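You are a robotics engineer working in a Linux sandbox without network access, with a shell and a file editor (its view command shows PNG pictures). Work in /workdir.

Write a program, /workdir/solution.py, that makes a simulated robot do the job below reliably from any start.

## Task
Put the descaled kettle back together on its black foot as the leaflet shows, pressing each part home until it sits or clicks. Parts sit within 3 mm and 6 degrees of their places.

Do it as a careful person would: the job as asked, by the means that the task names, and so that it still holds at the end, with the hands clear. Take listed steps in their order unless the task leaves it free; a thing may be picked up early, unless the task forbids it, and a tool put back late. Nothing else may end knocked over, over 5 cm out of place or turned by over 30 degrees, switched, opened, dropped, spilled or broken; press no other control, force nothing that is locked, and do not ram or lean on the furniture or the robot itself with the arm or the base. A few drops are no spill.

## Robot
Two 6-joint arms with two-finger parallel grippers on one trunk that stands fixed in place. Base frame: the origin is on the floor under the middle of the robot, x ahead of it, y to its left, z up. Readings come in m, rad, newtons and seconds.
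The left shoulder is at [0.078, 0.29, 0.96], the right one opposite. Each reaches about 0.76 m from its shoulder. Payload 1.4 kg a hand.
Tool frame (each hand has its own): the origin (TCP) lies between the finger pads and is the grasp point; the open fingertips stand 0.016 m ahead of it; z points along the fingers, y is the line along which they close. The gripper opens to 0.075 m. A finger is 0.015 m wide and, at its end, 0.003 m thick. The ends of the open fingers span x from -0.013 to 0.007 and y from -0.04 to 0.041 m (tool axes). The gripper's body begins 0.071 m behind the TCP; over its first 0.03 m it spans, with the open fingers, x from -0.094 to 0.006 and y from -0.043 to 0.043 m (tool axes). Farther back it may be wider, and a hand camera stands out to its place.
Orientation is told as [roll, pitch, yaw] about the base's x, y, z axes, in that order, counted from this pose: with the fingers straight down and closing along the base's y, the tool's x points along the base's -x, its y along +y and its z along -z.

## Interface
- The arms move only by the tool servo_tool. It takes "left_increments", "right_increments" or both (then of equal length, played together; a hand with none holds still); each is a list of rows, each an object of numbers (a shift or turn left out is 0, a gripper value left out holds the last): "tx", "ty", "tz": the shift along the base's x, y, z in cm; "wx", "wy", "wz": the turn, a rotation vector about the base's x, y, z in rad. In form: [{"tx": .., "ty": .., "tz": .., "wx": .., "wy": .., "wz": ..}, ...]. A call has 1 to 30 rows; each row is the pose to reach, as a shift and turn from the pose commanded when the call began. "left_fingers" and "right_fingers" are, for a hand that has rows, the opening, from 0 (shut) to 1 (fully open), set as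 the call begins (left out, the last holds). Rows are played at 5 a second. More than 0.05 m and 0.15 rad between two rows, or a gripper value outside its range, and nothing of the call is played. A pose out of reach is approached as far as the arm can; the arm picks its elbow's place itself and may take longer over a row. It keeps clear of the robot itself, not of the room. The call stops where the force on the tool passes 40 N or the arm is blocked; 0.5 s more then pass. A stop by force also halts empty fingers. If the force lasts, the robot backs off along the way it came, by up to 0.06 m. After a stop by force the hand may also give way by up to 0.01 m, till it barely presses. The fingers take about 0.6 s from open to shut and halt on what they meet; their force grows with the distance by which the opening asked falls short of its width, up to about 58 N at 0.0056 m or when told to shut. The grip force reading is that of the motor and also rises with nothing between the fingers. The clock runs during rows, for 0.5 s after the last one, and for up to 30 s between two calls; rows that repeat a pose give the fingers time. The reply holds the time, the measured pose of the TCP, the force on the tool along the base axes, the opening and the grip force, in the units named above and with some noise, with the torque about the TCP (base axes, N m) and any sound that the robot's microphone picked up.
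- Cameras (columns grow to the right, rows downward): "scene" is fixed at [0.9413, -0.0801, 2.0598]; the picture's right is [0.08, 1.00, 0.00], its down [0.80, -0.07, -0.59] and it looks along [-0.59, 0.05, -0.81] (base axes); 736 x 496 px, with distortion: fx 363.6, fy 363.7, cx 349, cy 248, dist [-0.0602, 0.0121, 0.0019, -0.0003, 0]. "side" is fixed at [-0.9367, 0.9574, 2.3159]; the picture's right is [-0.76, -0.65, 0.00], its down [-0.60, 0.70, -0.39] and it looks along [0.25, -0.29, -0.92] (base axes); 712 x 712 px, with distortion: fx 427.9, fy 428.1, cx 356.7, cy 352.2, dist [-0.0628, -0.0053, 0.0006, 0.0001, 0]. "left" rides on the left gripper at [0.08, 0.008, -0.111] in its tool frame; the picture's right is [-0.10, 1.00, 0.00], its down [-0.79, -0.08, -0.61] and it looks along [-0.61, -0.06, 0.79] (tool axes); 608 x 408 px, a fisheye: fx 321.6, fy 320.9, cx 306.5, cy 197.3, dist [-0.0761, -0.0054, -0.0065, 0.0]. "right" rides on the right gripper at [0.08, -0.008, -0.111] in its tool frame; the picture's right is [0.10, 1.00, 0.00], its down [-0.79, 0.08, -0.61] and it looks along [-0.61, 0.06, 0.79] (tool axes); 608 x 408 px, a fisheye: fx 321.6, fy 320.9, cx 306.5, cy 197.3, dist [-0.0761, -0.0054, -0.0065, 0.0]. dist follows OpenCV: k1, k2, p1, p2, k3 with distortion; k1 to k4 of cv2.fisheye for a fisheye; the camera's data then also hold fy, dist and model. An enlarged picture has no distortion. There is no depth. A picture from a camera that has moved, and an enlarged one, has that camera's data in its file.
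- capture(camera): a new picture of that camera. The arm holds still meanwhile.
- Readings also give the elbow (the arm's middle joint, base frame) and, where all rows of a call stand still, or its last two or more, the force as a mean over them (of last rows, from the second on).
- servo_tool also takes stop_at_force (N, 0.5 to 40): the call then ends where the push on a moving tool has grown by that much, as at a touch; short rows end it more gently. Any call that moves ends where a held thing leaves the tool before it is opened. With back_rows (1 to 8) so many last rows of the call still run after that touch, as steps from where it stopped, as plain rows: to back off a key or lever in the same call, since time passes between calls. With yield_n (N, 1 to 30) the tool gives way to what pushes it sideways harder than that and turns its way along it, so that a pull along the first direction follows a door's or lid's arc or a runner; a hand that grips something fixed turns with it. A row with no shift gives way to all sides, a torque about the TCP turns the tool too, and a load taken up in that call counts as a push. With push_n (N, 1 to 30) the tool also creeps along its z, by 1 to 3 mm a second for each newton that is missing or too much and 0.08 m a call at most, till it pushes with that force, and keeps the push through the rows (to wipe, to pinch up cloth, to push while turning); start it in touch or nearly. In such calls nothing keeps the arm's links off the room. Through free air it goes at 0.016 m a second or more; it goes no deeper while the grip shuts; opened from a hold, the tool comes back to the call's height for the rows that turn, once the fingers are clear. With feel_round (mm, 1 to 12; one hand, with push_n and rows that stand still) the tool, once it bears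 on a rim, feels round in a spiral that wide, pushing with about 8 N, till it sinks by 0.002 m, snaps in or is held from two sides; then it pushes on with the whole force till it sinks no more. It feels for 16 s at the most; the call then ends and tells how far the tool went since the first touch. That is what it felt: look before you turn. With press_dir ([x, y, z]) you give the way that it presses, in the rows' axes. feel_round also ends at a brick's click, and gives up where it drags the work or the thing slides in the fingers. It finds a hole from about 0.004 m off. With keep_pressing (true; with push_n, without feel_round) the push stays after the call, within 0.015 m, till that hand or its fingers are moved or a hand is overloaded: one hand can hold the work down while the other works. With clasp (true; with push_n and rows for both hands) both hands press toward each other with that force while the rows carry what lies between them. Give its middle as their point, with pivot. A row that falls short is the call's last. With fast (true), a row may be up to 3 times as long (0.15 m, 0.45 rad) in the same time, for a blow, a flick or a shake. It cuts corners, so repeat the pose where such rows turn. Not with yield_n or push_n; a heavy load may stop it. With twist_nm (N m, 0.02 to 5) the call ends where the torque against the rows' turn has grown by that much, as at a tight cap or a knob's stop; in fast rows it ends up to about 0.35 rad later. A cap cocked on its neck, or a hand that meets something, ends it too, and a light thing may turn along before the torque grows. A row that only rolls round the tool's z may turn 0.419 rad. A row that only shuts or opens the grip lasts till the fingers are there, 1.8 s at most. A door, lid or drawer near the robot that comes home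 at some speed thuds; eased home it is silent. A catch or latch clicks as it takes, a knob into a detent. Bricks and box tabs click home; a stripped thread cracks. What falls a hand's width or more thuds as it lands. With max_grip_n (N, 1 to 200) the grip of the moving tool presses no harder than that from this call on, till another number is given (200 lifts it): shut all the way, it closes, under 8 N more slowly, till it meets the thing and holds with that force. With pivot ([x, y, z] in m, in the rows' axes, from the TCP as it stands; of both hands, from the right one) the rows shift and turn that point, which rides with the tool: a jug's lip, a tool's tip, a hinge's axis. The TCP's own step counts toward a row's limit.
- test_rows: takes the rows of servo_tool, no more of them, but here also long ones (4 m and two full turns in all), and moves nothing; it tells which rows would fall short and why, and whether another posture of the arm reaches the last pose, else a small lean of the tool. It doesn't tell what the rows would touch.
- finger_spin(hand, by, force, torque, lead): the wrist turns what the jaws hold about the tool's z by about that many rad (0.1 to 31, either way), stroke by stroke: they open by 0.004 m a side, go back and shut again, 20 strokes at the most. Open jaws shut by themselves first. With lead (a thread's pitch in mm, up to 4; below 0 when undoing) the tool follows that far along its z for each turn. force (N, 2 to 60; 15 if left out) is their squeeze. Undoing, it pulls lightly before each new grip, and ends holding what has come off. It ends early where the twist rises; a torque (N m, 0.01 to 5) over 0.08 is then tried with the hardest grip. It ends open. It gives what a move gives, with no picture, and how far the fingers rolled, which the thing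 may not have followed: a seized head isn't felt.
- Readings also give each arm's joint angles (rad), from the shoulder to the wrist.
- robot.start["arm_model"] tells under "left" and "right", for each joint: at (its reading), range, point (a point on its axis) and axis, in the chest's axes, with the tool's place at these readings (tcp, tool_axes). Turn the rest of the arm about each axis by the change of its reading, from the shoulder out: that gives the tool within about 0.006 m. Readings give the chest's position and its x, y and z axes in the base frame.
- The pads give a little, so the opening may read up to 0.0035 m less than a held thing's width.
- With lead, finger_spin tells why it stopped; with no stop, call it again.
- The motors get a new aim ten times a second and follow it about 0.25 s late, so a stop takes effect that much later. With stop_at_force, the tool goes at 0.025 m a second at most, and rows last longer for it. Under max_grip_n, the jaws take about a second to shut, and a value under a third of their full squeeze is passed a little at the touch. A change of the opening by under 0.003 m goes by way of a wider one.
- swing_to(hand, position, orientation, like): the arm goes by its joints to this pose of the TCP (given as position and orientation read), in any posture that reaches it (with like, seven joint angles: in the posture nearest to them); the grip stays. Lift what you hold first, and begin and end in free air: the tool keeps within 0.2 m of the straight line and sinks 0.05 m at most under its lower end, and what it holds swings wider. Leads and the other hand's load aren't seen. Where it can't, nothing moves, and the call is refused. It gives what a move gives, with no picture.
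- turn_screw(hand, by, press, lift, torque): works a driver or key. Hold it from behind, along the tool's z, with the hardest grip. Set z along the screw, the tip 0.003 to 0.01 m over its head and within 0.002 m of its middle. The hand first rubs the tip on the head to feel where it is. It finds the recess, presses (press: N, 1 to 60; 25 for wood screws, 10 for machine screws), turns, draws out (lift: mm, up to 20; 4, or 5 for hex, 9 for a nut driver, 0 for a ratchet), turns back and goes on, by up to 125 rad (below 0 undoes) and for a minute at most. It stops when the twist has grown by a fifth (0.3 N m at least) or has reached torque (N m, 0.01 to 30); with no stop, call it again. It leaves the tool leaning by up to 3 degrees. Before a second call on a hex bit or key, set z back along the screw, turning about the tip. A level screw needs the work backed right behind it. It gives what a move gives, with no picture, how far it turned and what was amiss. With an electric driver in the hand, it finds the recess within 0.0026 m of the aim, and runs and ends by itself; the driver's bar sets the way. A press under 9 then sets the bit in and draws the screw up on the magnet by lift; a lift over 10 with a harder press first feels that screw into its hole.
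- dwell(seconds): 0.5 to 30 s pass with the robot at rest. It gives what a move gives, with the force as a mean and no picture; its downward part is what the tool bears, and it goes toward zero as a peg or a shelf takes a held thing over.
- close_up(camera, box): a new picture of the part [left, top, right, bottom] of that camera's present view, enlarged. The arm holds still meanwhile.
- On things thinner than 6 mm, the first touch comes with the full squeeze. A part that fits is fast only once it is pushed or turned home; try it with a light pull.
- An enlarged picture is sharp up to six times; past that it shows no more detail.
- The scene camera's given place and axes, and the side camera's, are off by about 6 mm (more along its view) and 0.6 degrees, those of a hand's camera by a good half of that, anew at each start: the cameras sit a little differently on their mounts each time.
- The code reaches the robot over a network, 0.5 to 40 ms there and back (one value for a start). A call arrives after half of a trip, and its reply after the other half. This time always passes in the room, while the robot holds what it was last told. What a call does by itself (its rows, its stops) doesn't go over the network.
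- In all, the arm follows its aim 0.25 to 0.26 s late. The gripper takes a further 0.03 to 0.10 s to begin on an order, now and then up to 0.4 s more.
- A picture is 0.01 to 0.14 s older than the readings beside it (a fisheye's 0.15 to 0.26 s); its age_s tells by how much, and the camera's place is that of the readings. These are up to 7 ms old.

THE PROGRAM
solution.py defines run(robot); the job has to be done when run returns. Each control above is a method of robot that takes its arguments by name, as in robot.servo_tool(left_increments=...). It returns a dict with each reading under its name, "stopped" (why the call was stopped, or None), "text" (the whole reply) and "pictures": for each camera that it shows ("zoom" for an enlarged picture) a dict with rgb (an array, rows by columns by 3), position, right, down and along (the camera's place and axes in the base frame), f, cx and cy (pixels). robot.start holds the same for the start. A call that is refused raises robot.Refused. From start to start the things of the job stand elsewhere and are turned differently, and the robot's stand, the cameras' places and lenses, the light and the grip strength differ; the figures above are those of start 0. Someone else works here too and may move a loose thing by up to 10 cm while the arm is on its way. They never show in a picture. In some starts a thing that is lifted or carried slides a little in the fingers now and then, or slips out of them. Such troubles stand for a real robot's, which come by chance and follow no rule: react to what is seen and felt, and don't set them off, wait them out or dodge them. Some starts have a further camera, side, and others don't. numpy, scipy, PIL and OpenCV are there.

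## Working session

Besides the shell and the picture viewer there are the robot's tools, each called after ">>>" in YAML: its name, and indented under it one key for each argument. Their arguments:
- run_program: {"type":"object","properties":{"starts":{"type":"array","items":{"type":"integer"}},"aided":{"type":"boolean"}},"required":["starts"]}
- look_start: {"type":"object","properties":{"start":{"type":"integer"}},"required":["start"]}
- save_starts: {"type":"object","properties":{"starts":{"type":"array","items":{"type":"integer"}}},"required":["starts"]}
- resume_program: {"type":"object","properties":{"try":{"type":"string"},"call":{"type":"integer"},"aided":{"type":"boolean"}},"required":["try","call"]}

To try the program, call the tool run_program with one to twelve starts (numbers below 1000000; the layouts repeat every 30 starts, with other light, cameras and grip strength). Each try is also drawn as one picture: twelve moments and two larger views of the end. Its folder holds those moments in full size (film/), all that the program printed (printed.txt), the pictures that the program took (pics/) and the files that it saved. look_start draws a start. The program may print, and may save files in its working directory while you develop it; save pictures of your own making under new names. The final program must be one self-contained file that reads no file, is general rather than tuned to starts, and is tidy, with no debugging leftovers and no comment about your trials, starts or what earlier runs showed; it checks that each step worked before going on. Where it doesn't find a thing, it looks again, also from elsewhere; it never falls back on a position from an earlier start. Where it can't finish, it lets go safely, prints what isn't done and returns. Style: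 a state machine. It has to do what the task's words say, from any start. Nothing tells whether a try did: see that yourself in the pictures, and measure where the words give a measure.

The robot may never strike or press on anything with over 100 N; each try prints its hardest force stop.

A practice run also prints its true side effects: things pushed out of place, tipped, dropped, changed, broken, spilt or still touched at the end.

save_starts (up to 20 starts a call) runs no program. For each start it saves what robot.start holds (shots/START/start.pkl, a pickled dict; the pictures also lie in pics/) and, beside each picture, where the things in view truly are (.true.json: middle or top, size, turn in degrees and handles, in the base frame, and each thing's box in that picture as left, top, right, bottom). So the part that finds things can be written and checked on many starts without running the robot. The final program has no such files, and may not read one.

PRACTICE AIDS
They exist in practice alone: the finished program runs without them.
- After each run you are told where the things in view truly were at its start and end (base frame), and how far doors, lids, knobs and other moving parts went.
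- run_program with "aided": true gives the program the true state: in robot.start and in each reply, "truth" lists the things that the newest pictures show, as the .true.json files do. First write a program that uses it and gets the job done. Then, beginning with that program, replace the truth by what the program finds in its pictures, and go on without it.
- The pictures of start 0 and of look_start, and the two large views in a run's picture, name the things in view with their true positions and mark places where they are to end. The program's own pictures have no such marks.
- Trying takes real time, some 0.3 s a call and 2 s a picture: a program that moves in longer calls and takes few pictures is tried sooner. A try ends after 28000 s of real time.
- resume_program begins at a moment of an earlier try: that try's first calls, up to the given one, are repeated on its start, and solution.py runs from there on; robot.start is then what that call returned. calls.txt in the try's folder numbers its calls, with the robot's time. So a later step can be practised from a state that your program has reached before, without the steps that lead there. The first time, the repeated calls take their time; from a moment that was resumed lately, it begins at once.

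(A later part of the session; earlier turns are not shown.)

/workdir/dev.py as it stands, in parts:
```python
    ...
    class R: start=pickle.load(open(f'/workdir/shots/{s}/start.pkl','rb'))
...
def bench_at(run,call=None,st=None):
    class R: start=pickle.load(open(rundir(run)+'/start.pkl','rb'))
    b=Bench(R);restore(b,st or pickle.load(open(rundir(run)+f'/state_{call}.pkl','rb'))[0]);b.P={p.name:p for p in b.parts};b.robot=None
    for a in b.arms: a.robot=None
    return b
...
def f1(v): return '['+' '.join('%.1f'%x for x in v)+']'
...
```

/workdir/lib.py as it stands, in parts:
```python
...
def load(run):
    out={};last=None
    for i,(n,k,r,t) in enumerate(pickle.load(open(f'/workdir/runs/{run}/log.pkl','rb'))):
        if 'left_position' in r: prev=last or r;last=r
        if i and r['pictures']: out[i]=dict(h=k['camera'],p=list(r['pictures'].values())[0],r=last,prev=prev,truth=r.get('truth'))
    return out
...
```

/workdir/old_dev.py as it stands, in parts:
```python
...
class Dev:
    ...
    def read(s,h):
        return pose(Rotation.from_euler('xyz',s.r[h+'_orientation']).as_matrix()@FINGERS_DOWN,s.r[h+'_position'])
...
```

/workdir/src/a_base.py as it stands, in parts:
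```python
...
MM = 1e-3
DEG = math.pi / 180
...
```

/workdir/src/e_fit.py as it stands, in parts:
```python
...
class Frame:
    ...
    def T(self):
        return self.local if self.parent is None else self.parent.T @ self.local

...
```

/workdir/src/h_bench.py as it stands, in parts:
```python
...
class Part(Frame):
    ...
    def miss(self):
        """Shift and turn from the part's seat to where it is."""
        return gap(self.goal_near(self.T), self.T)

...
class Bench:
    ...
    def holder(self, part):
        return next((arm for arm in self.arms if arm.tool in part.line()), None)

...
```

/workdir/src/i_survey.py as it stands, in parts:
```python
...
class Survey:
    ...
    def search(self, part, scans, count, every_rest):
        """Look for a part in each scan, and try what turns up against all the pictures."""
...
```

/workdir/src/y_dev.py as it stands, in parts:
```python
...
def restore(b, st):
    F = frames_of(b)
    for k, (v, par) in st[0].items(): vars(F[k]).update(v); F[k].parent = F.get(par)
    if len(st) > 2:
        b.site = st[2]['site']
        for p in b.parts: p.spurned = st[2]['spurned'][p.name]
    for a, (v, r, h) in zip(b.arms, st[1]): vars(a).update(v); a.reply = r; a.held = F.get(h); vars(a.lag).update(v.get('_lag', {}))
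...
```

```bash
cd /workdir && cat lg.sh tr.py; awk '/PUT_IN handle/{p=1} p' runs/024_start0/log.txt | grep -v "^X" | cut -c1-170 | head -50; grep "^handle" runs/024_start*/log.txt | cut -c1-200
```

```text
# lg.sh RUN from to : log lines between two call numbers
python3 - "$@" <<'P'
import sys,re,glob
f=glob.glob('/workdir/runs/%s*/log.txt'%sys.argv[1]);f=[x for x in f if x.endswith(sys.argv[1]+'/log.txt')] or f
a,b=int(sys.argv[2]),int(sys.argv[3]);n=0
for l in open(f[0]):
    m=re.search(r'(?:look|call|!!) (\d+)',l)
    if m: n=int(m[1])
    if a<=n<=b and not l.startswith(('Setback','  table')): print(re.sub(r' slop.* F',' F',l.rstrip()).replace('-0.0','0').replace('0.0 ','0 ').replace(' 0.',' .').replace('-0.','-.').replace('[0.','[.')[:170])
P
# tr.py run:start name from to : truth over looks
import sys,glob,pickle
r,s=sys.argv[1].split(':');last=None
for f in sorted(glob.glob('/workdir/runs/%03d_start%s/look_*.pkl'%(int(r),s))):
    n=int(f[-8:-4])
    if int(sys.argv[3])<=n<=int(sys.argv[4]):
        T=pickle.load(open(f,'rb'))['truth'];x=[(t['centre'],t['yaw'],t['tilt']) for k,t in T.items() if any(w in k for w in sys.argv[2].split(','))]
        if x!=last: print(n,x)
        last=x
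== PUT_IN handle  call 200  t 371 cpu 49
  look 207 g2/3 0.75 0.74 0.39 held d [-3.2 0.4 -1.4] [0.2 -6.0 0.1] MISS [-3.0 3.5 26.5] [3.0 4.3 0.2] slop [-1.4 -0.3 1.0] [0.1 -0.2 0.6] F 0.7
  look 213 g0/3 0.70 0.74 0.38 held d [0.1 -0.1 -0.1] [-0.2 0.1 0.3] MISS [0.3 0.6 16.4] [0.4 -0.3 -0.3] slop [-1.3 -0.6 0.7] [-0.3 0.1 0.8] F 0.7
  look 217 g0/3 0.68 0.74 0.35 held d [0.1 0.1 -0.1] [-0.2 0.0 0.1] MISS [-0.1 -0.1 15.1] [-0.1 -0.1 -0.5] slop [-1.4 -0.6 0.6] [-0.3 0.2 0.8] F -0.3
  bear 0: Fz 3.2 short [0.5 0.7 6.1]
  look 220 g0/3 0.60 0.72 0.37 held d [-0.2 0.2 -0.1] [-0.1 -0.1 -0.1] MISS [1.2 1.0 10.6] [-0.1 -0.5 -0.3] slop [-0.6 -1.3 0.0] [-0.4 0.1 0.7] F 3.2
  look 223 g0/3 0.61 0.72 0.37 held d [-0.1 0.1 -0.1] [-0.1 -0.1 -0.1] MISS [1.1 0.3 10.6] [-0.4 -0.7 -0.3] slop [-1.8 -0.8 0.6] [-0.3 0.1 0.6] F -2.1
  look 227 g0/3 0.63 0.73 0.38 held d [0.0 0.1 0.0] [-0.0 0.0 0.1] MISS [-0.6 -0.4 13.0] [-0.3 0.0 -0.3] slop [-2.0 -0.8 0.6] [-0.4 0.2 0.6] F -2.4
  bear 0: Fz 1.6 short [1.1 1.5 5.7]
  look 230 g0/3 0.60 0.73 0.36 held d [-0.1 0.2 -0.1] [-0.1 -0.1 -0.2] MISS [1.3 1.0 10.8] [0.0 -1.1 0.1] slop [-0.7 -1.1 -0.0] [-0.4 0.1 0.5] F 1.6
  look 233 g0/3 0.61 0.72 0.37 held d [0.0 -0.0 0.0] [-0.0 0.0 0.1] MISS [1.5 1.1 12.5] [0.2 -1.3 -0.0] slop [-2.1 -0.9 0.5] [-0.3 0.1 0.4] F -3.0
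  look 240 g0/3 0.65 0.74 0.35 held d [0.1 0.0 -0.1] [-0.0 0.1 0.1] MISS [-1.5 -1.1 15.2] [-0.1 0.0 -0.3] slop [-1.9 -0.9 0.1] [-0.3 0.2 0.4] F -0.4
  bear 0: Fz 2.0 short [0.0 0.5 4.8]
  look 243 g0/3 0.60 0.73 0.37 held d [-0.1 0.1 0.0] [0.1 -0.1 -0.1] MISS [-0.3 -0.3 9.8] [0.0 -0.3 -0.1] slop [-0.5 -1.6 -0.6] [-0.3 0.1 0.3] F 2.0
  look 246 g0/3 0.62 0.74 0.38 held d [0.0 0.0 0.0] [0.0 0.0 0.0] MISS [-0.4 -0.3 12.4] [-0.0 -0.3 0.0] slop [-2.1 -1.1 0.2] [-0.3 0.1 0.3] F -2.5
  look 252 g0/3 0.66 0.73 0.35 held d [0.0 0.0 0.0] [-0.1 0.1 0.0] MISS [0.0 -0.7 15.5] [-0.1 0.0 -0.3] slop [-1.8 -1.1 0.0] [-0.3 0.1 0.3] F -1.1
  bear 0: Fz 2.6 short [0.2 0.1 5.1]
  look 255 g0/3 0.62 0.73 0.36 held d [-0.1 0.1 -0.0] [0.1 -0.1 -0.2] MISS [0.6 -0.0 10.0] [0.3 -0.6 0.5] slop [-0.8 -2.1 -0.5] [-0.3 0.1 0.3] F 2.6
  look 258 g0/3 0.64 0.74 0.37 held d [-0.0 -0.0 0.0] [-0.0 -0.0 0.1] MISS [0.7 0.1 13.6] [0.5 -0.7 0.5] slop [-2.2 -1.1 0.1] [-0.2 0.1 0.2] F -2.3
  look 264 g0/3 0.62 0.74 0.38 held d [0.0 0.0 -0.0] [-0.0 0.0 0.0] MISS [-2.0 0.3 14.2] [0.0 0.0 0.7] slop [-2.2 -1.5 -0.5] [-0.2 0.1 0.2] F -1.4
  look 274 g0/3 0.65 0.73 0.38 held d [0.1 0.0 0.1] [-0.0 0.1 0.0] MISS [-0.7 0.1 14.9] [0.4 -0.2 0.3] slop [-2.0 -1.4 -0.5] [-0.2 0.1 0.2] F -0.4
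  look 283 g0/3 0.65 0.74 0.38 held d [-0.0 -0.0 0.0] [-0.0 -0.0 0.0] MISS [-1.1 0.4 14.9] [0.0 0.2 0.6] slop [-1.9 -1.7 -0.7] [-0.2 0.1 0.2] F -1.6
  look 293 g0/3 0.67 0.74 0.38 held d [-0.1 -0.0 -0.1] [0.0 -0.1 0.0] MISS [-1.5 -0.0 15.6] [-0.1 0.3 0.5] slop [-1.8 -1.6 -1.1] [-0.2 0.1 0.2] F -1.3
  bear 0: Fz 2.3 short [0.1 0.5 5.8]
  look 296 g0/3 0.62 0.73 0.37 held d [0.0 0.0 0.0] [0.1 -0.0 -0.1] MISS [-0.3 0.6 10.3] [0.4 -0.4 0.2] slop [-0.8 -2.3 -1.3] [-0.2 0.1 0.2] F 2.3
  look 299 g0/3 0.64 0.74 0.37 held d [0.1 -0.0 0.1] [0.0 0.1 0.1] MISS [-0.8 0.4 13.6] [0.4 -0.3 0.2] slop [-2.3 -1.5 -0.6] [-0.1 0.1 0.2] F -2.3
  look 308 g0/3 0.65 0.73 0.38 held d [-0.0 0.0 -0.1] [-0.0 0.0 -0.0] MISS [-0.3 -0.4 14.4] [-0.0 0.1 0.1] slop [-1.7 -2.4 -1.4] [-0.2 0.1 0.2] F -1.0
  look 311 g0/3 0.69 0.74 0.39 held d [0.0 -0.0 -0.1] [-0.0 -0.0 0.1] MISS [-1.1 -1.9 13.8] [0.0 0.1 -0.1] slop [-2.1 -2.0 -1.1] [-0.1 0.1 0.2] F -2.0
  bear 0: Fz 0.7 short [-0.3 -0.3 2.1]
  look 314 g0/3 0.62 0.74 0.36 held d [-0.1 -0.1 0.1] [0.3 -0.0 -0.0] MISS [-0.5 -1.1 6.8] [0.2 -0.2 0.4] slop [-1.0 -2.7 -1.9] [-0.1 0.1 0.2] F 0.7
   [315] heard: snap
   [330] heard: pop
TIME
runs/024_start0/log.txt:handle r2.2[43/7 52/4] pinch [ 0.  0. 35.] pad [-0.  0. 11.] from [ 0.39 -0.29  0.76] to [0.43 0.07 0.78] rise 23 call 187
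runs/024_start2/log.txt:handle l1.4[11/7 8/7] pinch [-10.   0. 110.] pad [ 0.  0. 11.] from [ 0.24 -0.13  0.75] to [0.61 0.37 0.76] rise 22 call 180
runs/024_start2/log.txt:handle l4.5[19/7 70/4] pinch [ 0.  0. 35.] pad [-3.5  0.  12. ] from [0.61 0.37 0.76] to [0.43 0.08 0.78] rise 23 call 210
runs/024_start2/log.txt:handle l0.2[None 15/7] pinch [ 0.39  8.95 42.44] pad [ 0.  0. -0.] from [0.43 0.08 0.8 ] to [0.31 0.07 0.75] rise 22 call 234
runs/024_start2/log.txt:handle l0.1[None 11/7] pinch [ 1.73 18.74 37.88] pad [ 0. -0.  0.] from [0.31 0.07 0.77] to [0.31 0.07 0.75] rise 22 call 238
runs/024_start2/log.txt:handle l4.1[20/7 70/4] pinch [ 0.  0. 35.] pad [-3.5  0.  12. ] from [0.31 0.07 0.75] to [0.43 0.08 0.78] rise 23 call 247
runs/024_start3/log.txt:handle r0.5[1/7 2/7] pinch [-10.   0. 110.] pad [-1.  0.  7.] from [ 0.25 -0.12  0.75] to [ 0.49 -0.35  0.76] rise 22 call 72
runs/024_start3/log.txt:handle r2.5[38/7 52/4] pinch [ 0.  0. 35.] pad [-0.  0. 11.] from [ 0.49 -0.35  0.76] to [0.44 0.07 0.78] rise 23 call 168
runs/024_start3/log.txt:handle r0.9[None 54/4] pinch [-0.    4.87 43.14] pad [0. 0. 0.] from [ 0.49 -0.35  0.78] to [0.44 0.07 0.78] rise 23 call 182
runs/024_start3/log.txt:handle r0.9[None 54/4] pinch [ 1.18  4.76 43.28] pad [0. 0. 0.] from [0.44 0.07 0.8 ] to [0.44 0.07 0.79] rise 23 call 329
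runs/024_start6/log.txt:handle r3.8[20/7 18/7] pinch [ 0.  0. 35.] pad [ 4.2  0.  13.7] from [ 0.52 -0.14  0.76] to [ 0.53 -0.05  0.75] rise 22 call 219
runs/024_start6/log.txt:handle l3.2[52/7 38/7] pinch [ 0.  0. 35.] pad [ 2.5  0.  12. ] from [ 0.53 -0.04  0.75] to [0.5  0.35 0.87] rise 22 call 242
runs/024_start6/log.txt:handle l2.9[51/7 38/7] pinch [ 0.  0. 35.] pad [ 2.5  0.  12. ] from [ 0.53 -0.04  0.75] to [0.5  0.35 0.87] rise 22 call 255
runs/024_start6/log.txt:handle l4.5[19/7 70/4] pinch [ 0.  0. 35.] pad [-3.5  0.  12. ] from [0.39 0.34 0.76] to [0.41 0.07 0.78] rise 23 call 295
runs/024_start6/log.txt:handle l0.2[None 19/7] pinch [ 0.03 11.42 36.25] pad [0. 0. 0.] from [0.44 0.05 0.79] to [0.52 0.4  0.76] rise 22 call 455
runs/024_start6/log.txt:handle l0.1[None 6/7] pinch [ 0.04 19.64 32.12] pad [ 0. -0. -0.] from [0.52 0.4  0.78] to [0.52 0.4  0.76] rise 22 call 459
runs/024_start9/log.txt:handle r0.7[3/7 2/7] pinch [-10.   0. 110.] pad [-1.  0.  7.] from [0.45 0.01 0.75] to [ 0.44 -0.56  0.75] rise 22 call 54
runs/024_start9/log.txt:handle r2.1[31/7 57/4] pinch [ 0.  0. 35.] pad [ 0.  0. 11.] from [ 0.44 -0.56  0.75] to [0.42 0.07 0.79] rise 23 call 196
```

```bash
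cd /workdir && cat src/l_eyes.py src/h_bench.py
```

```text
# ------------------------------------------------------------- close looks

CUBE = np.vstack([np.eye(3), -np.eye(3)])
PINCH = np.array([0, 0, 7]) * MM


def around(body, margin):
    """Points that frame a body with a margin."""
    skin = body.shape.skin[body.shape.skin_rank < 80 / len(body.shape.skin)]
    return (carry(body.T, skin)[:, None] + CUBE * margin).reshape(-1, 3)


def slide_doubt(part, mm, degrees):
    """Covariance of a held part for a slide along the pads and a turn about the pinch."""
    back = inv(part.local)
    A = np.kron(np.eye(2), back[:3, :3])
    A[:3, 3:] = skew(carry(back, PINCH)) @ back[:3, :3]
    return A @ doubt(np.array([1, 0.3, 1]) * mm, np.array([0.5, 1, 0.5]) * degrees) @ A.T


class Look:
    """Pictures from one or both hands, enlarged about some points, and the poses that they put right."""

    NEAR = (3.5, 2.2, 1.4, 0.9, 0.6)
    WIDE = (11, 8, 5.5) + NEAR
    SEEN = 0.28
    CELL = 0.025

    def __init__(self, bench, arms, points=None):
        self.bench, self.tools = bench, [arm.tool for arm in arms]
        self.pictures = [arm.picture(points) for arm in arms]
        self.bodies, self.before, self.results = [], {}, []
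        for picture in self.pictures:
            picture.shade = SHADE

    def verdict(self, body):
        return verdict(self.pictures, body, self.bench.screens)

    def least_verdict(self, bodies):
        """The best verdict on any of some bodies, in the picture where that is worst; a picture that hides them has no say."""
        screens = self.bench.screens
        verdicts = [[verdict([picture], body, screens) for body in bodies if colour_score(picture, body, screens)[1] > 0.3]
                    for picture in self.pictures]
        return min([max(each) for each in verdicts if each], default=max(map(self.verdict, bodies)))

    @staticmethod
    def _adopt(belief):
        for frame, state in belief.items():
            frame.local, frame.covariance = state

    def _attempt(self, guess, reaches):
        self._adopt(guess)
        frames = list(self.before)
        priors = [blend(np.eye(4), self.before[frame][0], 0.75) if frame in self.tools else frame.local for frame in frames]
        matches, covariance = fit(self.pictures, self.bodies, self.bench.screens, frames, reaches, priors)
        worth = (score(matches) + score(matches, self.bodies[0])) / 2 - 0.04 * (reaches != self.NEAR)
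        self.results.append((worth, {frame: (frame.local, covariance[6 * i:6 * i + 6, 6 * i:6 * i + 6]) for i, frame in enumerate(frames)}))
        self._adopt(self.before)

    def fit(self, bodies, free, guesses=()):
        """Fit some frames and the hands' own slop, as they stand and then by each guess at what has changed.

        A guess gives frames other poses and covariances; it has to do clearly better to be believed.
        The frames keep what has been learnt of them.
        """
        self.bodies, self.results = bodies, []
        self.before = {frame: (frame.local, frame.covariance) for frame in free + self.tools}
        self._attempt({}, self.NEAR)
        self._attempt({}, self.WIDE)
        self.consider(guesses, self.WIDE[1:])

    def consider(self, guesses, reaches=WIDE[2:]):
        """Add further guesses to the last fit."""
        self._adopt(self.before)
        for guess in guesses:
            self._attempt(guess, reaches)
        self._adopt(max(self.results, key=lambda result: result[0])[1])

    def _displacement(self, picture, bodies):
        """The shift across a picture's view after which some bodies' outlines suit it best."""
        middle = bodies[0].middle
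        edges = picture.edges(middle, 2 * MM)
        slid, _ = edges.slide(*outline_of(picture, bodies, self.bench.screens, 2 * edges.stride), self.CELL * picture.scale(middle))
        return picture.eye + picture.rays(picture.pixels(middle) + slid) * norm(middle - picture.eye) - middle

    def realignments(self, bodies, riders):
        """Guesses at where the hands are: by how each sees some bodies, or by how the second sees what rides with the first."""
        choices = [[-self._displacement(picture, bodies) for picture in self.pictures]]
        for picture, shift in zip(self.pictures[1:], choices[0][1:]):
            across, along = shift + self._displacement(picture, riders), unit(bodies[0].middle - picture.eye)
            choices += [[across + along * depth * MM, shift] for depth in (0, -9, 9)]
        return [{tool: (inv(tool.parent.T) @ shifted(tool.T, shift), 2 * Arm.SLOP) for tool, shift in zip(self.tools, shifts)}
                for shifts in choices]

    def scout(self, frame, bodies, poses, axes):
        """Of some poses of a frame, each shifted a little along two axes, those where its bodies best suit each picture."""
        pitch = np.clip(bodies[0].shape.radius / 14, MM, 2.1 * MM)
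        steps = np.arange(-round(self.CELL / 2 / pitch), round(self.CELL / 2 / pitch) + 1) * pitch
        shifts = np.array(list(itertools.product(steps, steps))) @ axes
        screens = [screen for screen in self.bench.screens if frame not in screen.line()]
        for picture in self.pictures:
            finds = []
            for T in poses:
                there = Frame(T)
                moved = [Frame(inv(frame.T) @ body.T, there, shape=body.shape) for body in bodies]
                if picture.faces(moved[0]):
                    edges = picture.edges(moved[0].middle, 1.5 * pitch)
                    worths = edges.agreement(*outline_of(picture, moved, moved, 4 * edges.stride), shifts)
                    there.local = shifted(T, shifts[worths.argmax()])
                    colour, seen = colour_score(picture, moved[0], screens)
                    finds.append((worths.max() * (0.3 + 0.7 * colour) * min(1.0, 2 * seen), there.local))
            for _, T in sorted(finds, key=lambda find: -find[0])[:4 // len(self.pictures)]:
                yield frame.local @ inv(frame.T) @ T

    def shoves(self, frame, bodies, reach):
        """Guesses at where a thing that stands on the table may have been pushed to, and how it may have been turned."""
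        bench, steps, level = self.bench, np.arange(-reach, reach + MM, self.CELL), np.array([EX, EY])
        others = [body for body in bench.lying if frame not in body.line()]
        shifts = np.array([shift for shift in itertools.product(steps, steps, [0]) if norm(shift) < reach + self.CELL / 2])
        shifts[:, 2] = bench.ground(frame.middle + shifts) - bench.ground(frame.middle)
        places = [T for T in self.scout(frame, bodies, [shifted(frame.T, shift) for shift in shifts], level)
                  if all(norm(carry(T, frame.shape.middle) - body.middle) > body.kind.girth for body in others)]
        turns = [turned(T, EZ * turn, T[:3, 3] if T[2, 2] > 0.9 else carry(T, frame.shape.middle))
                 for T in places[:3] for turn in steps / self.CELL * 9 * DEG]
        for T in self.scout(frame, bodies, turns, level):
            yield {frame: (T, into(T, doubt((4, 4, 1), (0.5, 0.5, 8))))}

    def slips(self, part):
        """Guesses at how a part may have slid in the fingers: along the pads, about the pinch, or along its own rim."""
        turns = [turned(part.local, EY * turn * DEG, PINCH) for turn in (0, -7, 7, -15, 15, -24, 24, -35, 35)]
        spins = [part.local @ upright(yaw=turn * DEG) for turn in (-5, 5, -10, 10, -16, 16) if part.kind.turns == 1]
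        for local in self.scout(part, [part], part.parent.T @ np.array(turns + spins), part.parent.T[:3, ::2].T):
            yield {part: (local, slide_doubt(part, 3, 6))}


def share_seen(body, eye, screens):
    points = carry(body.T, body.shape.skin[body.shape.skin_from(carry(inv(body.T), eye), 150)])
    hidden = [screen.shape.hides(carry(inv(screen.T), eye), carry(inv(screen.T), points)) for screen in screens
              if screen is not body and norm(screen.middle - body.middle) < 0.2 + screen.shape.radius]
    return 1 - np.any(hidden, axis=0).mean() if len(points) else 0.0


def vantages(bench, worker, tools, part, T):
    """Postures in which the other hand sees a part at a pose from another side than the working hand, best first.

    The working hand will be at the first of some tool poses then, and needs room for the others.
    """
    helper, there = bench.other(worker), Frame(T, shape=part.shape)
    screens = [Frame(tools[0] @ piece.local, shape=piece.shape) for piece in worker.hand] + [there]
    screens += [body for body in bench.lying if body is not part] + [bench.stand]
    focus = (there.middle + T[:3, 3]) / 2
    sight = unit(focus - (tools[0] @ worker.camera.local)[:3, 3])
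    views, likings = [], []
    for distance, roll, dip, aside in itertools.product((0.22, 0.27, 0.32, 0.38), (0, -45, 45, -90, 90), (66, 76), (0, -18, 18, -34, 34)):
        turn = rot(EX * roll * DEG) @ rot(EZ * aside * DEG) @ rot(-EY * dip * DEG) @ FINGERS_DOWN
        views.append(pose(turn, -EX * distance) @ pose(None, -helper.camera.local[:3, 3]))
        likings.append((1 - abs(roll) / 570 - abs(aside) / 200 - (dip - 66) / 100) / math.sqrt(distance))
    choices = []
    for azimuth, (elevation, liking) in itertools.product(np.arange(0, 360, 20) * DEG, ((12, 0.7), (27, 1), (42, 1), (57, 0.9))):
        aim = rot(EZ * azimuth) @ rot(EY * elevation * DEG)
        joints, margins = helper.solve(pose(aim, focus) @ np.array(views))
        if margins.max() > 0.1:
            seen = np.prod([0.1 + share_seen(body, focus - 0.27 * aim @ EX, screens) for body in (there, part.host)])
            worths = liking * norm(np.cross(aim @ EX, sight)) * seen * np.array(likings)
            choices += zip(worths[margins > 0.1], joints[margins > 0.1])
    room = Room(bench, helper, bench.known, worker.solve(np.array(tools))[0])
    postures = np.array([q for _, q in sorted(choices, key=lambda choice: -choice[0])])
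    for first in range(0, len(postures), 100):
        batch = postures[first:first + 100]
        yield from batch[room.clearance(batch, ROUGH_HAND, 0.03) > 0.02]


# ------------------------------------------------------------ the workplace

ZONE = np.array([(0.16, 0.78), (-0.72, 0.68)])
# Front and top (mm) of the slab that carries the arms.
STAND = (170, 860)


class Part(Frame):
    def __init__(self, name, kind, host, seat):
        super().__init__(np.eye(4), None, doubt((2, 2, 0.3), (0.1, 0.1, 1.5)), kind.shape)
        self.name, self.kind, self.host = name, kind, host
        self.seat = upright(*np.multiply(seat, MM)) if host else None
        self.known = self.pushed = self.seated = False
        self.spurned, self.last_sight = [], (np.zeros(3), 0.0)

    @property
    def goal(self):
        return self.host.T @ self.seat

    def goal_near(self, T):
        """Of the seated poses that look alike, the one nearest to T."""
        goal = self.goal
        R = goal[:3, :3].T @ T[:3, :3]
        yaw, pitch = math.atan2(R[1, 0] - R[0, 1], R[0, 0] + R[1, 1]), 2 * math.pi / self.kind.turns
        return goal @ upright(yaw=yaw if self.kind.turns == Kind.ROUND else round(yaw / pitch) * pitch)

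    def seat_near(self):
        """The same for where the part is, in its host's frame."""
        return inv(self.host.T) @ self.goal_near(self.T)

    def miss(self):
        """Shift and turn from the part's seat to where it is."""
        return gap(self.goal_near(self.T), self.T)

    def within(self, height, aside, degrees):
        """Whether the part is that near to its seat."""
        shift, turn = self.miss()
        return shift[2] < height and norm(shift[:2]) < aside and norm(turn) < degrees * DEG

    @property
    def entered(self):
        return self.host is not None and self.within(max(0.7 * self.kind.entry, self.kind.entry - 4 * MM), 4 * MM, 9)


class Bench:
    """What the robot believes about the table, the boards, the parts and its own arms."""

    # The room on the table and the leaflet's near left corner, from the middle of the board with the holders.
    ROOM = np.array([(-0.198, 0.31), (-0.285, 0.85)])
    LEAFLET_CORNER = np.array([0.235, 0.36])

    def __init__(self, robot):
        self.robot = robot
        self.arms = [Arm(robot, name) for name in ("left", "right")]
        self.rack = Frame(np.eye(4), shape=board_shape(HOLDERS.values()))
        self.boards = [self.rack, Frame(np.eye(4), shape=board_shape())]
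        self.stand = Frame(np.eye(4), shape=Shape(40).box("any", (-90, STAND[0]), (-460, 460), (780, STAND[1])).finish())
        kinds, named = make_kinds(), {}
        for name, kind, host, seat in LEAFLET:
            named[name] = Part(name, kinds[kind], named.get(host), seat)
        self.kinds, self.parts, self.foot = kinds, list(named.values()), named["foot"]
        self.site, self.elbow_room = None, 0.022

    @property
    def due(self):
        return next((part for part in self.parts if not part.seated), None)

    @property
    def known(self):
        return [part for part in self.parts if part.known and (self.foot.known or self.foot not in part.line())]

    @property
    def lying(self):
        return [part for part in self.known if not self.holder(part)]

    def heard(self, sound):
        return sum(arm.heard[sound] for arm in self.arms)

    def holder(self, part):
        return next((arm for arm in self.arms if arm.tool in part.line()), None)

    def finals(self, site):
        """Each part's pose in the finished kettle, with the foot at a site unless it stands in place already."""
        poses = {}
        for part in self.parts:
            poses[part] = part.T if part.seated else poses[part.host] @ part.seat if part.host else site
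        return poses

    def kettle_at(self, site):
        """Points on the finished kettle."""
        return np.vstack([carry(T, part.shape.skin[part.shape.skin_rank < 0.1]) for part, T in self.finals(site).items()])

    @property
    def fixtures(self):
        return self.boards + self.known

    @property
    def screens(self):
        return self.fixtures + [piece for arm in self.arms for piece in arm.hand] + [self.stand]

    def in_zone(self, points, margin=-0.004):
        """Which points lie over the part of the table where the job's things may be."""
        own = carry(inv(self.rack.T), points)[..., :2]
        clear = (own[..., 0] < self.LEAFLET_CORNER[0] - 0.014 - margin) | (own[..., 1] > self.LEAFLET_CORNER[1] + margin)
        return clear & ((own > self.ROOM[:, 0] + margin) & (own < self.ROOM[:, 1] - margin)).all(-1)

    def other(self, arm):
        return self.arms[1 - self.arms.index(arm)]

    def ground(self, points, rim=0.0):
        """Height of the table, or of a board grown by a rim, under some points."""
        height = np.full(points.shape[:-1], TABLE_TOP)
        for board in self.boards:
            own = np.abs(carry(inv(board.T), points)[..., :2]) - np.array(BOARD[:2]) * MM
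            height[own.max(-1) < rim] = TABLE_TOP + BOARD[2] * MM
        return height

    def lift_of(self, shape, T):
        """How far a body floats over what is under it."""
        points = carry(T, shape.skin)
        return float((points[:, 2] - self.ground(points, -1.5 * MM)).min())

    def rest_of(self, kind, T, degrees):
        """The pose in which a part lies still on a level top, if one is that near to T."""
        ups = np.array([(rest @ spin)[2, :3] for rest in kind.rests for spin in kind.spins])
        up = ups[np.argmax(ups @ T[2, :3])]
        if kind.turns == Kind.ROUND:
            up = np.r_[unit(T[2, :2]) * norm(up[:2]), up[2]]
        if up @ T[2, :3] < math.cos(degrees * DEG):
            return None
        T = turned(T, swing(T[:3, :3] @ up, EZ), carry(T, kind.shape.middle))
        T = shifted(T, -EZ * self.lift_of(kind.shape, T))
        points = carry(T, kind.shape.skin)
        return T if points[:, 2].min() < self.ground(points.mean(0), 3 * MM) + MM else None


def colour_score(picture, body, screens):
    """How well a body's visible skin has its colours, and the share of it that is in view."""
    T, shape = body.T, body.shape
    index = shape.skin_from(carry(inv(T), picture.eye), 500)
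    points = carry(T, shape.skin[index])
    seen = picture.open_to(points, [s for s in screens if s is not body])
    if seen.sum() < 3:
        return 0.0, 0.0
    colours = picture.sample(picture.pixels(points[seen])) / picture.white
    return float(likeness(colours, shape.skin_paint[index[seen]], picture.shade).mean()), float(seen.mean())


def verdict(pictures, body, screens):
    """From 0 to 1, how well pictures bear out a body's edges and colours."""
    total, weight, best_seen = 0.0, 1e-9, 0.0
    for picture in pictures:
        if picture.faces(body):
            colour, seen = colour_score(picture, body, screens)
            length, found = Match(picture, body, screens, MM, 3).support()
            total, weight, best_seen = total + found * min(1.0, 0.15 + colour), weight + length, max(best_seen, seen)
    return total / weight * min(1.0, 0.4 + best_seen)


def settle_twins(pictures, part, screens):
    """Turn a part to a pose that looks much the same, if the details speak for that one."""
    screens, pictures = [screen for screen in screens if screen is not part], [picture for picture in pictures if picture.faces(part)]

    def promise(T):
        body, total = Frame(T, shape=part.shape), 0.0
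        for picture in pictures:
            edges = picture.edges(part.middle, 3 * MM)
            agreement = edges.agreement(*outline_of(picture, [body], screens, 2 * edges.stride), np.zeros((1, 3)))[0]
            total += agreement * colour_score(picture, body, screens)[0]
        return total

    def evidence(body):
        matches, _ = fit(pictures, [body], screens, [body], (max(2, 0.06 * part.shape.radius / MM), 2, 1, 1), spacing=3)
        return sum(found - 0.3 * length for length, found in map(Match.support, matches)) * (1 + 0.05 * body.T[2, 2])

    if part.kind.twins:
        poses = [part.T] + sorted(part.T @ part.kind.twins, key=promise)[-3:]
        bodies = [Frame(T, None, doubt(1, (1.5, 1.5, 3)), part.shape) for T in poses]
        best = max(bodies, key=evidence)
        if norm(gap(best.T, part.T)[1]) > 5 * DEG:
            part.hang(part.parent, best.T)


def at_height(picture, pixels, z):
    rays = picture.rays(pixels)
    return picture.eye + rays * (z - picture.eye[2]) / np.minimum(rays[..., 2:], -0.05)


def table_colour(pictures):
    """The table top's colour in a camera: the least red of what covers the work zone."""
    grid = np.array(list(itertools.product(np.arange(0.33, 0.63, 0.01), np.arange(-0.5, 0.5, 0.01), [TABLE_TOP])))
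    pixels = [picture.pixels(grid) for picture in pictures]
    colours = np.vstack([picture.sample(at, 1)[picture.holds(at)] for picture, at in zip(pictures, pixels)])
    colours = colours[colours.sum(1) > np.percentile(colours.sum(1), 35)]
    return np.median(colours[np.argsort(colours[:, 0] / colours[:, 1])[:len(colours) // 2]], axis=0)


class Scan:
    """A picture laid out over the table, for finding parts whose places are not known."""

    STEP = 2 * MM
    HEIGHT = TABLE_TOP + 0.018

    def __init__(self, bench, picture):
        self.bench, self.picture = bench, picture
        self.shadows = {}
        x, y = np.meshgrid(*(np.arange(*span, self.STEP) for span in ZONE), indexing="ij")
        grid = np.stack([x, y, np.full_like(x, self.HEIGHT)], -1)
        pixels = picture.pixels(grid)
        inside = picture.holds(pixels) & (np.linalg.norm(grid - picture.eye, axis=-1) < picture.lens.focal[0] / 650)
        window = (ndimage.find_objects(inside.astype(int)) or [np.s_[:3, :3]])[0]
        self.grid, self.inside = grid[window].astype(np.float32), inside[window]
        level = int(np.clip(math.log2(picture.scale(self.grid.mean((0, 1))) * self.STEP), 0, 4))
        self.colours = picture.sample(pixels[window], level) / picture.white
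        self.covered = 1 - 0.95 * bareness(self.colours)
        logs, block = np.log(self.colours + 0.15), np.ones((3, 3), np.uint8)
        contrast = (cv2.dilate(logs, block) - cv2.erode(logs, block)).max(2)
        self.contrast = contrast ** 2 / (contrast ** 2 + 0.22 ** 2)

    def _shadow(self, body):
        """The cells that a known body accounts for."""
        T, shadow = self.shadows.get(id(body), (None, None))
        if T is None or np.abs(T - body.T).max() > 2e-3:
            eye, grid = self.picture.eye, self.grid[::2, ::2].reshape(-1, 3).astype(float)
            depth = TABLE_TOP + (BOARD[2] + 1) * MM if body in self.bench.boards else TABLE_TOP - 5 * MM
            points = carry(inv(body.T), eye + (grid - eye) * (depth - eye[2]) / (self.HEIGHT - eye[2]))
            shadow = body.shape.hides(carry(inv(body.T), eye), points)
            if body in self.bench.boards:
                shadow |= np.abs((np.abs(points[:, :2]) / MM - BOARD[:2]).max(1)) < 3
            self.shadows[id(body)] = body.T, shadow
        return shadow

    def hunches(self, kind, count):
        """Places with a kind's colours and with edges that nothing known explains, likeliest first."""
        taken = np.any([self._shadow(body) for body in self.bench.fixtures + self.picture.blinds], axis=0)
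        taken = taken.reshape(self.inside[::2, ::2].shape).repeat(2, 0).repeat(2, 1)[:len(self.grid), :self.grid.shape[1]]
        free = self.inside & ~ndimage.binary_dilation(taken) & self.bench.in_zone(self.grid)
        heat = likeness(self.colours, PAINT_NAMES.index(kind.paint)) * free
        if kind.paint == "copper":
            radii = np.hypot(*np.mgrid[-24:25, -24:25]) * self.STEP / MM
            steel = likeness(self.colours, PAINT_NAMES.index("steel")) * free
            rings = [(heat * self.contrast, abs(radii - 29) < 3), (steel, abs(radii - 41) < 6), (steel, radii < 22)]
            heat = np.prod([cv2.filter2D(layer.astype(np.float32), -1, ring / ring.sum()) for layer, ring in rings], axis=0)
        else:
            heat *= self.covered * (0.1 + cv2.dilate(self.contrast * free, np.ones((3, 3))))
            heat = cv2.GaussianBlur(heat.astype(np.float32), (0, 0), 0.4 * kind.shape.radius / self.STEP)
        peaks = (heat == ndimage.maximum_filter(heat, int(1.4 * kind.shape.radius / self.STEP) | 1)) & (heat > 0.012)
        return self.grid[peaks][np.argsort(-heat[peaks])[:count]].astype(float)

    def examine(self, kind, point, rests):
        """The best pose of a kind near a point, and its verdict."""
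        picture, shape, bench = self.picture, kind.shape, self.bench
        scale, edges = picture.scale(point), picture.edges(point, shape.radius / 12)
        guesses = []
        for rest in rests:
            turns = kind.turns if abs(rest[2, 2]) > 0.99 else 1
            point = at_height(picture, picture.pixels(point), bench.ground(point) + carry(rest, shape.middle)[2])
            for yaw in np.arange(0, 360 / turns, 15) * DEG:
                T = upright(*point[:2], bench.ground(point), yaw) @ rest
                body = Frame(T, shape=shape)
                outline = outline_of(picture, [body], None, 2 * edges.stride)
                shift, worth = edges.slide(*outline, (shape.radius + 4 * MM) * scale)
                pixel, middle = picture.pixels(body.middle) + shift, body.middle
                rise = bench.ground(at_height(picture, pixel, middle[2])) - bench.ground(point)
                body.local = shifted(T, at_height(picture, pixel, middle[2] + rise) - middle)
                guesses.append((worth * (0.3 + 0.7 * colour_score(picture, body, [])[0]), body.T))
        guesses.sort(key=lambda guess: -guess[0])
        results = [(0.0, None)]
        for worth, T in guesses[:4]:
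            if worth > max(0.12, 0.8 * guesses[0][0]):
                results.append(self._polish(kind, T))
        return max(results, key=lambda result: result[0])

    def _polish(self, kind, T):
        bench, reach = self.bench, max(2.5, 0.14 * kind.shape.radius / MM)
        uneven = np.ptp(bench.ground(carry(T, kind.shape.skin), 3 * MM) + bench.ground(carry(T, kind.shape.skin), -3 * MM)) > 0
        tilt = 12 if uneven else 3
        pivot = Frame(pose(None, carry(T, kind.shape.middle)), None, doubt((8, 8, 3 if uneven else 1), (tilt, tilt, 12)))
        body = Frame(inv(pivot.T) @ T, pivot, shape=kind.shape)
        fit([self.picture], [body], bench.known, [pivot], (reach, 0.7 * reach, 0.4 * reach, 1.5, 1), spacing=3)
        return verdict([self.picture], body, bench.fixtures), body.T

    def find(self, kind, rests, count):
        """Verdicts and poses of what looks like a kind, best first."""
        results = []
        for point in self.hunches(kind, count):
            results.append(self.examine(kind, point, rests))
            if results[-1][0] > 0.72:
                break
        return sorted([result for result in results if result[0] > 0.25], key=lambda result: -result[0])

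    def find_board(self, board, side):
        """Lay a board where the most wood is, on one side of the robot."""
        wood = np.where(self.inside, likeness(self.colours, PAINT_NAMES.index("wood")) - 0.3, 0).astype(np.float32)
        heat = cv2.blur(wood, tuple(round(2 * size * MM / self.STEP) for size in BOARD[1::-1]), borderType=cv2.BORDER_CONSTANT)
        x, y, _ = self.grid.reshape(-1, 3)[np.where(self.grid[..., 1] * side > 0, heat, -1).argmax()]
        board.local, board.covariance = upright(x, y, TABLE_TOP), doubt((20, 20, 0.05), (0.02, 0.02, 4))
        matches, _ = fit([self.picture], [board], [], [board], (28, 20, 12, 8, 5, 3, 1.5))
        return score(matches)
```

```bash
cd /workdir && cat dev.py | head -120; cat w.py
```

```text
import os
os.environ.setdefault('OPENBLAS_NUM_THREADS','1');os.environ.setdefault('OMP_NUM_THREADS','1')
import sys,pickle,time,glob,json
for f in sorted(glob.glob('/workdir/src/[a-w]_*.py')): exec(compile(open(f).read(),f,'exec'))
sys.path.insert(0,'/workdir')
from tools import tile,gam,truth,plot
np.set_printoptions(precision=2,suppress=True,linewidth=200)
NAMES={'kettle foot':'foot','control block':'block','heating plate':'plate','seal ring':'seal','limescale filter':'filter','steam pipe':'pipe','water gauge':'gauge','thermostat':'thermostat','steel jug':'jug','kettle handle':'handle','switch block':'switch','pilot lens':'lens','rocker cap':'cap','dished lid':'lid','lid knob':'knob'}
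def draw(pic,bodies,screens=(),g=0.6,crop=True,size=480,flip=True):
    im=gam(pic.levels[0][:,:,::-1],g);bodies=[b for b in bodies if pic.faces(b)]
    P_,_,w=outline_of(pic,bodies,list(screens),3) if bodies else (np.zeros((0,3)),0,[]);u=pic.pixels(P_)
    lo,hi=(np.maximum(u.min(0)-20,0).astype(int),np.minimum(u.max(0)+20,pic.lens.size).astype(int)) if crop and len(u) else (np.zeros(2,int),pic.lens.size)
    im=im[lo[1]:hi[1],lo[0]:hi[0]];k=size/max(im.shape[:2]);im=cv2.resize(im,None,fx=k,fy=k,interpolation=cv2.INTER_CUBIC)
    for (x,y),ww in zip((u-lo+.5)*k-.5,w):
        x,y=int(round(x)),int(round(y))
        if 0<=y<im.shape[0] and 0<=x<im.shape[1]: im[y,x]=(0,255,0) if ww==1 else (255,255,0)
    return np.ascontiguousarray(im[::-1,::-1]) if flip else im
def bench_of(s):
    class R: start=pickle.load(open(f'/workdir/shots/{s}/start.pkl','rb'))
    b=Bench(R);S=pickle.load(open(f'/workdir/runs/009_start{s}/state.pkl','rb'))
    for B,T in zip(b.boards,S['boards']): B.local=T
    for p in b.parts: p.local=S['parts'][p.name];p.known=True
    for a,e,m in zip(b.arms,S['errors'],S['mounts']): a.errors=e;a.camera.local=m;a.q=a.parked;a.flange.local=a.pose_at(a.q)
    return b
def mv(m):
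    if not m: return 'NONE'
    t=lambda s:s and '%.0f/%.0f'%(math.acos(np.clip(-s.tool[2,2],-1,1))/DEG,(s.opening-m.grasp.width)*500)
    return '%s%.1f[%s %s]'%(m.arm.name[0],m.cost,t(m.source),t(m.target))
def dimfit(V,makers,groups,reaches=(2,1.5,1,.7,.5),fixed=(),sig=1.5,spacing=4):
    """V: dict of dims; makers: {key: fn()->Shape}; groups: list of dict(items=[(picture,body,screens)], free=[frames], priors); body.key names its maker."""
    names=[k for k in V if k not in fixed];x0=np.array([V[k] for k in names],float);K=len(names)
    for g in groups: g.setdefault('priors',[f.local for f in g['free']])
    def assign(S):
        for g in groups:
            for _,b,scr in g['items']:
                for x in [b]+list(scr):
                    if getattr(x,'key',None) in S: x.shape=S[x.key]
    for reach in reaches:
        S={};DC={}
        for key,mk in makers.items():
            s0=S[key]=mk();ds=[]
            for k in names:
                for e in (1e-4,-1e-4):
                    V[k]+=e;s=mk();V[k]-=e
                    if len(s.core)==len(s0.core) and np.abs(s.core-s0.core).max()<1e-5: ds.append(((s.core-s0.core)/e,(s.rounding-s0.rounding)/e));break
                else: ds.append((0*s0.core,0*s0.rounding))
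            DC[key]=np.array([d[0] for d in ds]),np.array([d[1] for d in ds])
        assign(S)
        for g in groups: g['m']=[m for m in (Match(p,b,sc,reach*MM,spacing) for p,b,sc in g['items'] if p.faces(b)) if m.count]
        for slack in (.6,.45,.3,.2,.15):
            H0=np.eye(K)/sig**2;g0=(np.array([V[k] for k in names])-x0)/sig**2;back=[]
            for g in groups:
                F=g['free'];n=K+6*len(F);H=np.zeros((n,n));r=np.zeros(n)
                H[K:,K:]=np.linalg.inv(linalg.block_diag(*[f.covariance for f in F]));r[K:]=H[K:,K:]@np.concatenate([offset(p,f.local) for p,f in zip(g['priors'],F)])
                for m in g['m']:
                    pts,gr,res,w=m.pulls(slack);J=np.zeros((m.count,n));b=m.body;T=b.T
                    if getattr(b,'key',None) in DC:
                        out=b.shape.contour(carry(inv(T),m.picture.eye),m.index)[1];dc,dr=DC[b.key]
                        J[:,:K]=((dc[:,m.index]+dr[:,m.index,None]*out)*(gr@T[:3,:3])).sum(2).T
                    for j,f in enumerate(F):
                        sg=(f in b.line())-(f in m.picture.frame.line())
                        if sg: J[:,K+6*j:K+6*j+6]=sg*levers(f,pts,gr)
                    H+=(J.T*w)@J;r+=J.T@(w*res)
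                Hi=np.linalg.inv(H[K:,K:]);H0+=H[:K,:K]-H[:K,K:]@Hi@H[K:,:K];g0+=r[:K]-H[:K,K:]@Hi@r[K:];back.append((Hi,H[K:,:K],r[K:]))
            st=-np.linalg.solve(H0,g0)
            for k,d in zip(names,st): V[k]+=float(d)
            for key,s in S.items(): s.core=s.core+np.tensordot(st,DC[key][0],1);s.rounding=s.rounding+st@DC[key][1]
            for g,(Hi,B,r) in zip(groups,back):
                d=-Hi@(r+B@st)
                for j,f in enumerate(g['free']): f.local=nudged(f.local,d[6*j:6*j+6])
    sd=np.sqrt(np.diag(np.linalg.inv(H0)))
    print(', '.join('%s=%.2f%s'%(k,V[k],'?' if s>.4 else '') for k,s in zip(names,sd)),'|',' '.join('%.0f'%(100*score([m for m in g['m'] if getattr(m.body,'key',None) in S])) for g in groups))
    assign({k:mk() for k,mk in makers.items()})
_src=open('/workdir/src/y_dev.py').read();exec(_src[_src.index('def frames_of'):_src.index('def save')])
_K={};_mk=make_kinds
def make_kinds():
    if not _K: _K.update(_mk())
    return _K
def rundir(run): return '/workdir/runs/'+run
def bench_at(run,call=None,st=None):
    class R: start=pickle.load(open(rundir(run)+'/start.pkl','rb'))
    b=Bench(R);restore(b,st or pickle.load(open(rundir(run)+f'/state_{call}.pkl','rb'))[0]);b.P={p.name:p for p in b.parts};b.robot=None
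    for a in b.arms: a.robot=None
    return b
def load_look(run,n,when='after'):
    D=pickle.load(open(rundir(run)+'/look_%04d.pkl'%n,'rb'));b=bench_at(run,st=D[when]);pics=[]
    for name,j,l in D['pics']:
        a=[a for a in b.arms if a.name==name][0];d=dict(rgb=cv2.imdecode(j,1),f=l['focal'][0],fy=l['focal'][1],cx=l['centre'][0],cy=l['centre'][1],model=l['model'],dist=l['dist'])
        pics.append(Picture(d,a.camera,a.white))
    b.truth=D['truth']
    return b,pics,[b.P.get(k,b.rack) for k in D['bodies']]
def show(run,ns,cols=4,size=450,when='after',crop=False,bare=False):
    ims=[]
    for n in ns:
        b,pics,bodies=load_look(run,n,when)
        for p in pics:
            im=draw(p,[] if bare else bodies,b.screens,size=size,crop=crop);cv2.putText(im,str(n),(4,16),0,.5,(0,0,255),2);ims.append(im)
    cv2.imwrite('/tmp/a.png',tile(ims,min(cols,len(ims)),(size,size)))
def replay(run,n):
    b,pics,bodies=load_look(run,n,'before');arms=[]
    for p in pics:
        a=[a for a in b.arms if a.camera is p.frame][0];a.picture=lambda pts=None,p=p:p;arms.append(a)
    return b,arms,pics,bodies
def f1(v): return '['+' '.join('%.1f'%x for x in v)+']'
def why(room,q,riders,far=.05):
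    centres, radii = room.arm.balls(q, riders)
    large = np.flatnonzero((radii > 0.012) | (np.arange(len(radii)) % 6 == 0))
    apart = np.linalg.norm(centres[..., large, None, :] - room.centres, axis=-1) - room.radii - radii[large, None]
    apart[..., large >= len(riders), room.movers:] = far
    i,j=np.unravel_index(apart.argmin(),apart.shape)
    slab = np.linalg.norm(np.maximum(centres[..., ::2] - np.multiply(STAND, MM), 0), axis=-1) - radii - 0.01
    return 'gap %.1f apart %.1f (own %d/%d other %d/%d) slab %.1f'%(room.gaps(centres,radii,far)/MM,apart.min()/MM,large[i],len(riders),j,room.movers,slab.min()/MM)
def overview_at(run,call):
    from PIL import Image
    more=pickle.load(open(rundir(run)+f'/state_{call}.pkl','rb'))[1];tiles=[]
    for f in sorted(glob.glob(rundir(run)+'/pics/0[01]*_zoom.json')):
        d=json.load(open(f));d['rgb']=np.array(Image.open(f[:-4]+'png').convert('RGB'));tiles.append(d)
    pic=Picture(stitch(tiles),Frame(more['scene']),np.ones(3));pic.white=table_colour([pic]);return pic
# w.py run:n run:n ... [size= cols= crop= bare=]
exec(open('/workdir/dev.py').read())
o=dict(size=380,cols=5,crop=True,bare=False,g=.6,when='after');o.update({x.split('=')[0]:eval(x.split('=')[1]) for x in sys.argv[1:] if '=' in x});ims=[]
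for x in sys.argv[1:]:
    if '=' in x: continue
    r,s,n=x.split(':');b,pics,bodies=load_look('%03d_start%s/'%(int(r),s),int(n),o['when'])
    for p in pics:
        im=draw(p,[] if o['bare'] else bodies,b.screens,size=o['size'],crop=o['crop'],g=o['g']);cv2.putText(im,s+':'+n,(4,16),0,.5,(0,0,255),2);ims.append(im)
cv2.imwrite('/tmp/a.png',tile(ims,min(o['cols'],len(ims)),(o['size'],)*2))
```

```bash
cd /workdir && cat > bias.py <<'E'
# bias.py runs kinds: estimated miss (host frame) at the first look with a held part entered, and the count of landings before
exec(open('/workdir/dev.py').read())
import re
runs=sys.argv[1].split(',');kinds=sys.argv[2].split(',');R={}
for r in runs:
  for d in sorted(glob.glob('/workdir/runs/%03d_start*'%int(r))):
    L=open(d+'/log.txt').read().split('\n');cur=None;tries=0;b=None
    for i,l in enumerate(L):
        m=re.match('== (\w+) (.*?)  call',l)
        if m:
            if m[2]!=cur: tries=0
            cur=m[2];st=m[1]
        if l.startswith('  bear 0') and st=='PUT_IN':
            nx=[x for x in L[i+1:i+3] if 'MISS' in x and 'held' in x]
            if not nx: continue
            n=int(re.search('look (\d+)',nx[0])[1]);tries+=1
            D=pickle.load(open(d+'/look_%04d.pkl'%n,'rb'))
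            if b is None: b=bench_at(d.split('/')[-1],st=D['after'])
            else: restore(b,D['after'])
            p=b.P[cur]
            if p.kind.name in kinds and p.entered:
                Rh=b.foot.T[:3,:3];s,t=p.miss();a=b.holder(p)
                R.setdefault(cur,[]).append('%s:%s:%d %s n%d v%d %s %s host %s %s lean %.0f'%(r,d.split('start')[1],n,a.name[0],tries,len(D['pics']),f1(s@Rh/MM),f1(t@Rh/DEG),*((f1(p.host.miss()[0]@Rh/MM),f1(p.host.miss()[1]@Rh/DEG)) if p.host.host else ('','')),math.acos(-a.tool.T[2,2])/DEG))
for k,v in R.items(): print(k);print('\n'.join('  '+x for x in v))
E
python3 bias.py 20,21,22,23,24 handle,switch,cap,lens
```

```text
handle
  23:0:667 r n6 v2 [-1.1 0.5 4.6] [-0.1 0.0 0.5] host [0.3 -0.3 -0.3] [-0.0 -0.2 0.3] lean 54
  23:2:747 r n6 v2 [-1.5 -0.3 4.7] [-0.0 -0.0 -0.0] host [0.3 -0.3 -0.5] [-0.0 -0.5 -0.0] lean 53
  23:3:748 r n3 v2 [-0.1 0.3 5.1] [-0.2 0.0 0.3] host [-0.3 -0.0 -1.1] [0.5 -0.3 -0.6] lean 63
  23:4:783 r n7 v2 [0.5 0.8 6.9] [0.1 -0.4 0.3] host [0.1 -0.1 -0.7] [0.2 -0.4 0.2] lean 57
  23:5:790 r n16 v2 [-1.0 0.7 7.3] [-0.0 -0.3 0.2] host [0.4 0.0 -0.4] [0.2 -0.3 -0.0] lean 53
  23:6:941 r n2 v2 [-0.6 0.1 7.0] [-0.2 -0.5 -0.3] host [0.3 -0.2 -0.3] [0.0 -0.2 -0.5] lean 56
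  23:7:874 r n6 v2 [-2.7 0.4 1.9] [-0.4 0.4 -0.1] host [-0.1 0.2 -0.6] [0.4 -0.2 -2.1] lean 50
  23:9:632 r n8 v2 [-1.8 0.8 6.0] [0.1 0.1 0.1] host [0.3 -0.2 -0.4] [0.1 -0.3 0.4] lean 52
  24:0:314 r n6 v2 [-1.3 0.1 6.8] [-0.1 -0.3 0.4] host [1.0 -0.1 0.4] [-0.0 -0.1 0.3] lean 58
  24:2:295 l n2 v2 [-1.0 -0.4 4.1] [-0.1 0.0 -0.0] host [-0.2 -0.2 -0.4] [0.2 -0.1 -0.3] lean 70
  24:3:350 r n10 v2 [-1.7 0.1 4.6] [0.0 0.0 -0.3] host [0.9 -0.3 0.3] [0.0 -0.1 -0.1] lean 53
  24:9:256 r n3 v2 [-0.3 0.1 5.9] [0.1 -0.3 -0.1] host [-0.1 -0.3 -0.6] [-0.1 -0.3 1.0] lean 57
switch block
  23:4:825 r n1 v2 [-0.6 0.3 5.1] [0.0 -0.1 -0.1] host [-0.2 -0.0 -0.5] [0.1 -0.0 -0.5] lean 24
  23:7:916 r n1 v2 [-0.1 0.2 3.6] [0.5 -0.2 0.1] host [0.1 0.1 0.1] [0.1 -0.4 -0.9] lean 28
  24:2:343 l n1 v2 [-0.7 0.1 2.1] [-0.0 -0.0 -0.3] host [-0.1 0.1 -0.4] [-0.1 -0.1 0.9] lean 4
rocker cap
  23:4:1048 r n16 v1 [0.5 -0.2 3.7] [-0.3 0.3 -0.3] host [1.3 0.1 1.1] [0.7 0.1 -1.0] lean 57
  23:7:977 r n1 v2 [-0.4 -0.1 2.0] [-0.1 0.3 1.2] host [0.4 0.2 0.3] [0.2 0.5 -0.4] lean 26
pilot lens
  23:7:1043 r n1 v2 [0.9 -0.1 1.5] [-0.5 -0.9 -0.0] host [0.9 0.1 0.4] [0.2 0.4 0.0] lean 22/workdir/bias.py:9: SyntaxWarning: invalid escape sequence '\w'
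  m=re.match('== (\w+) (.*?)  call',l)
/workdir/bias.py:16: SyntaxWarning: invalid escape sequence '\d'
  n=int(re.search('look (\d+)',nx[0])[1]);tries+=1
```

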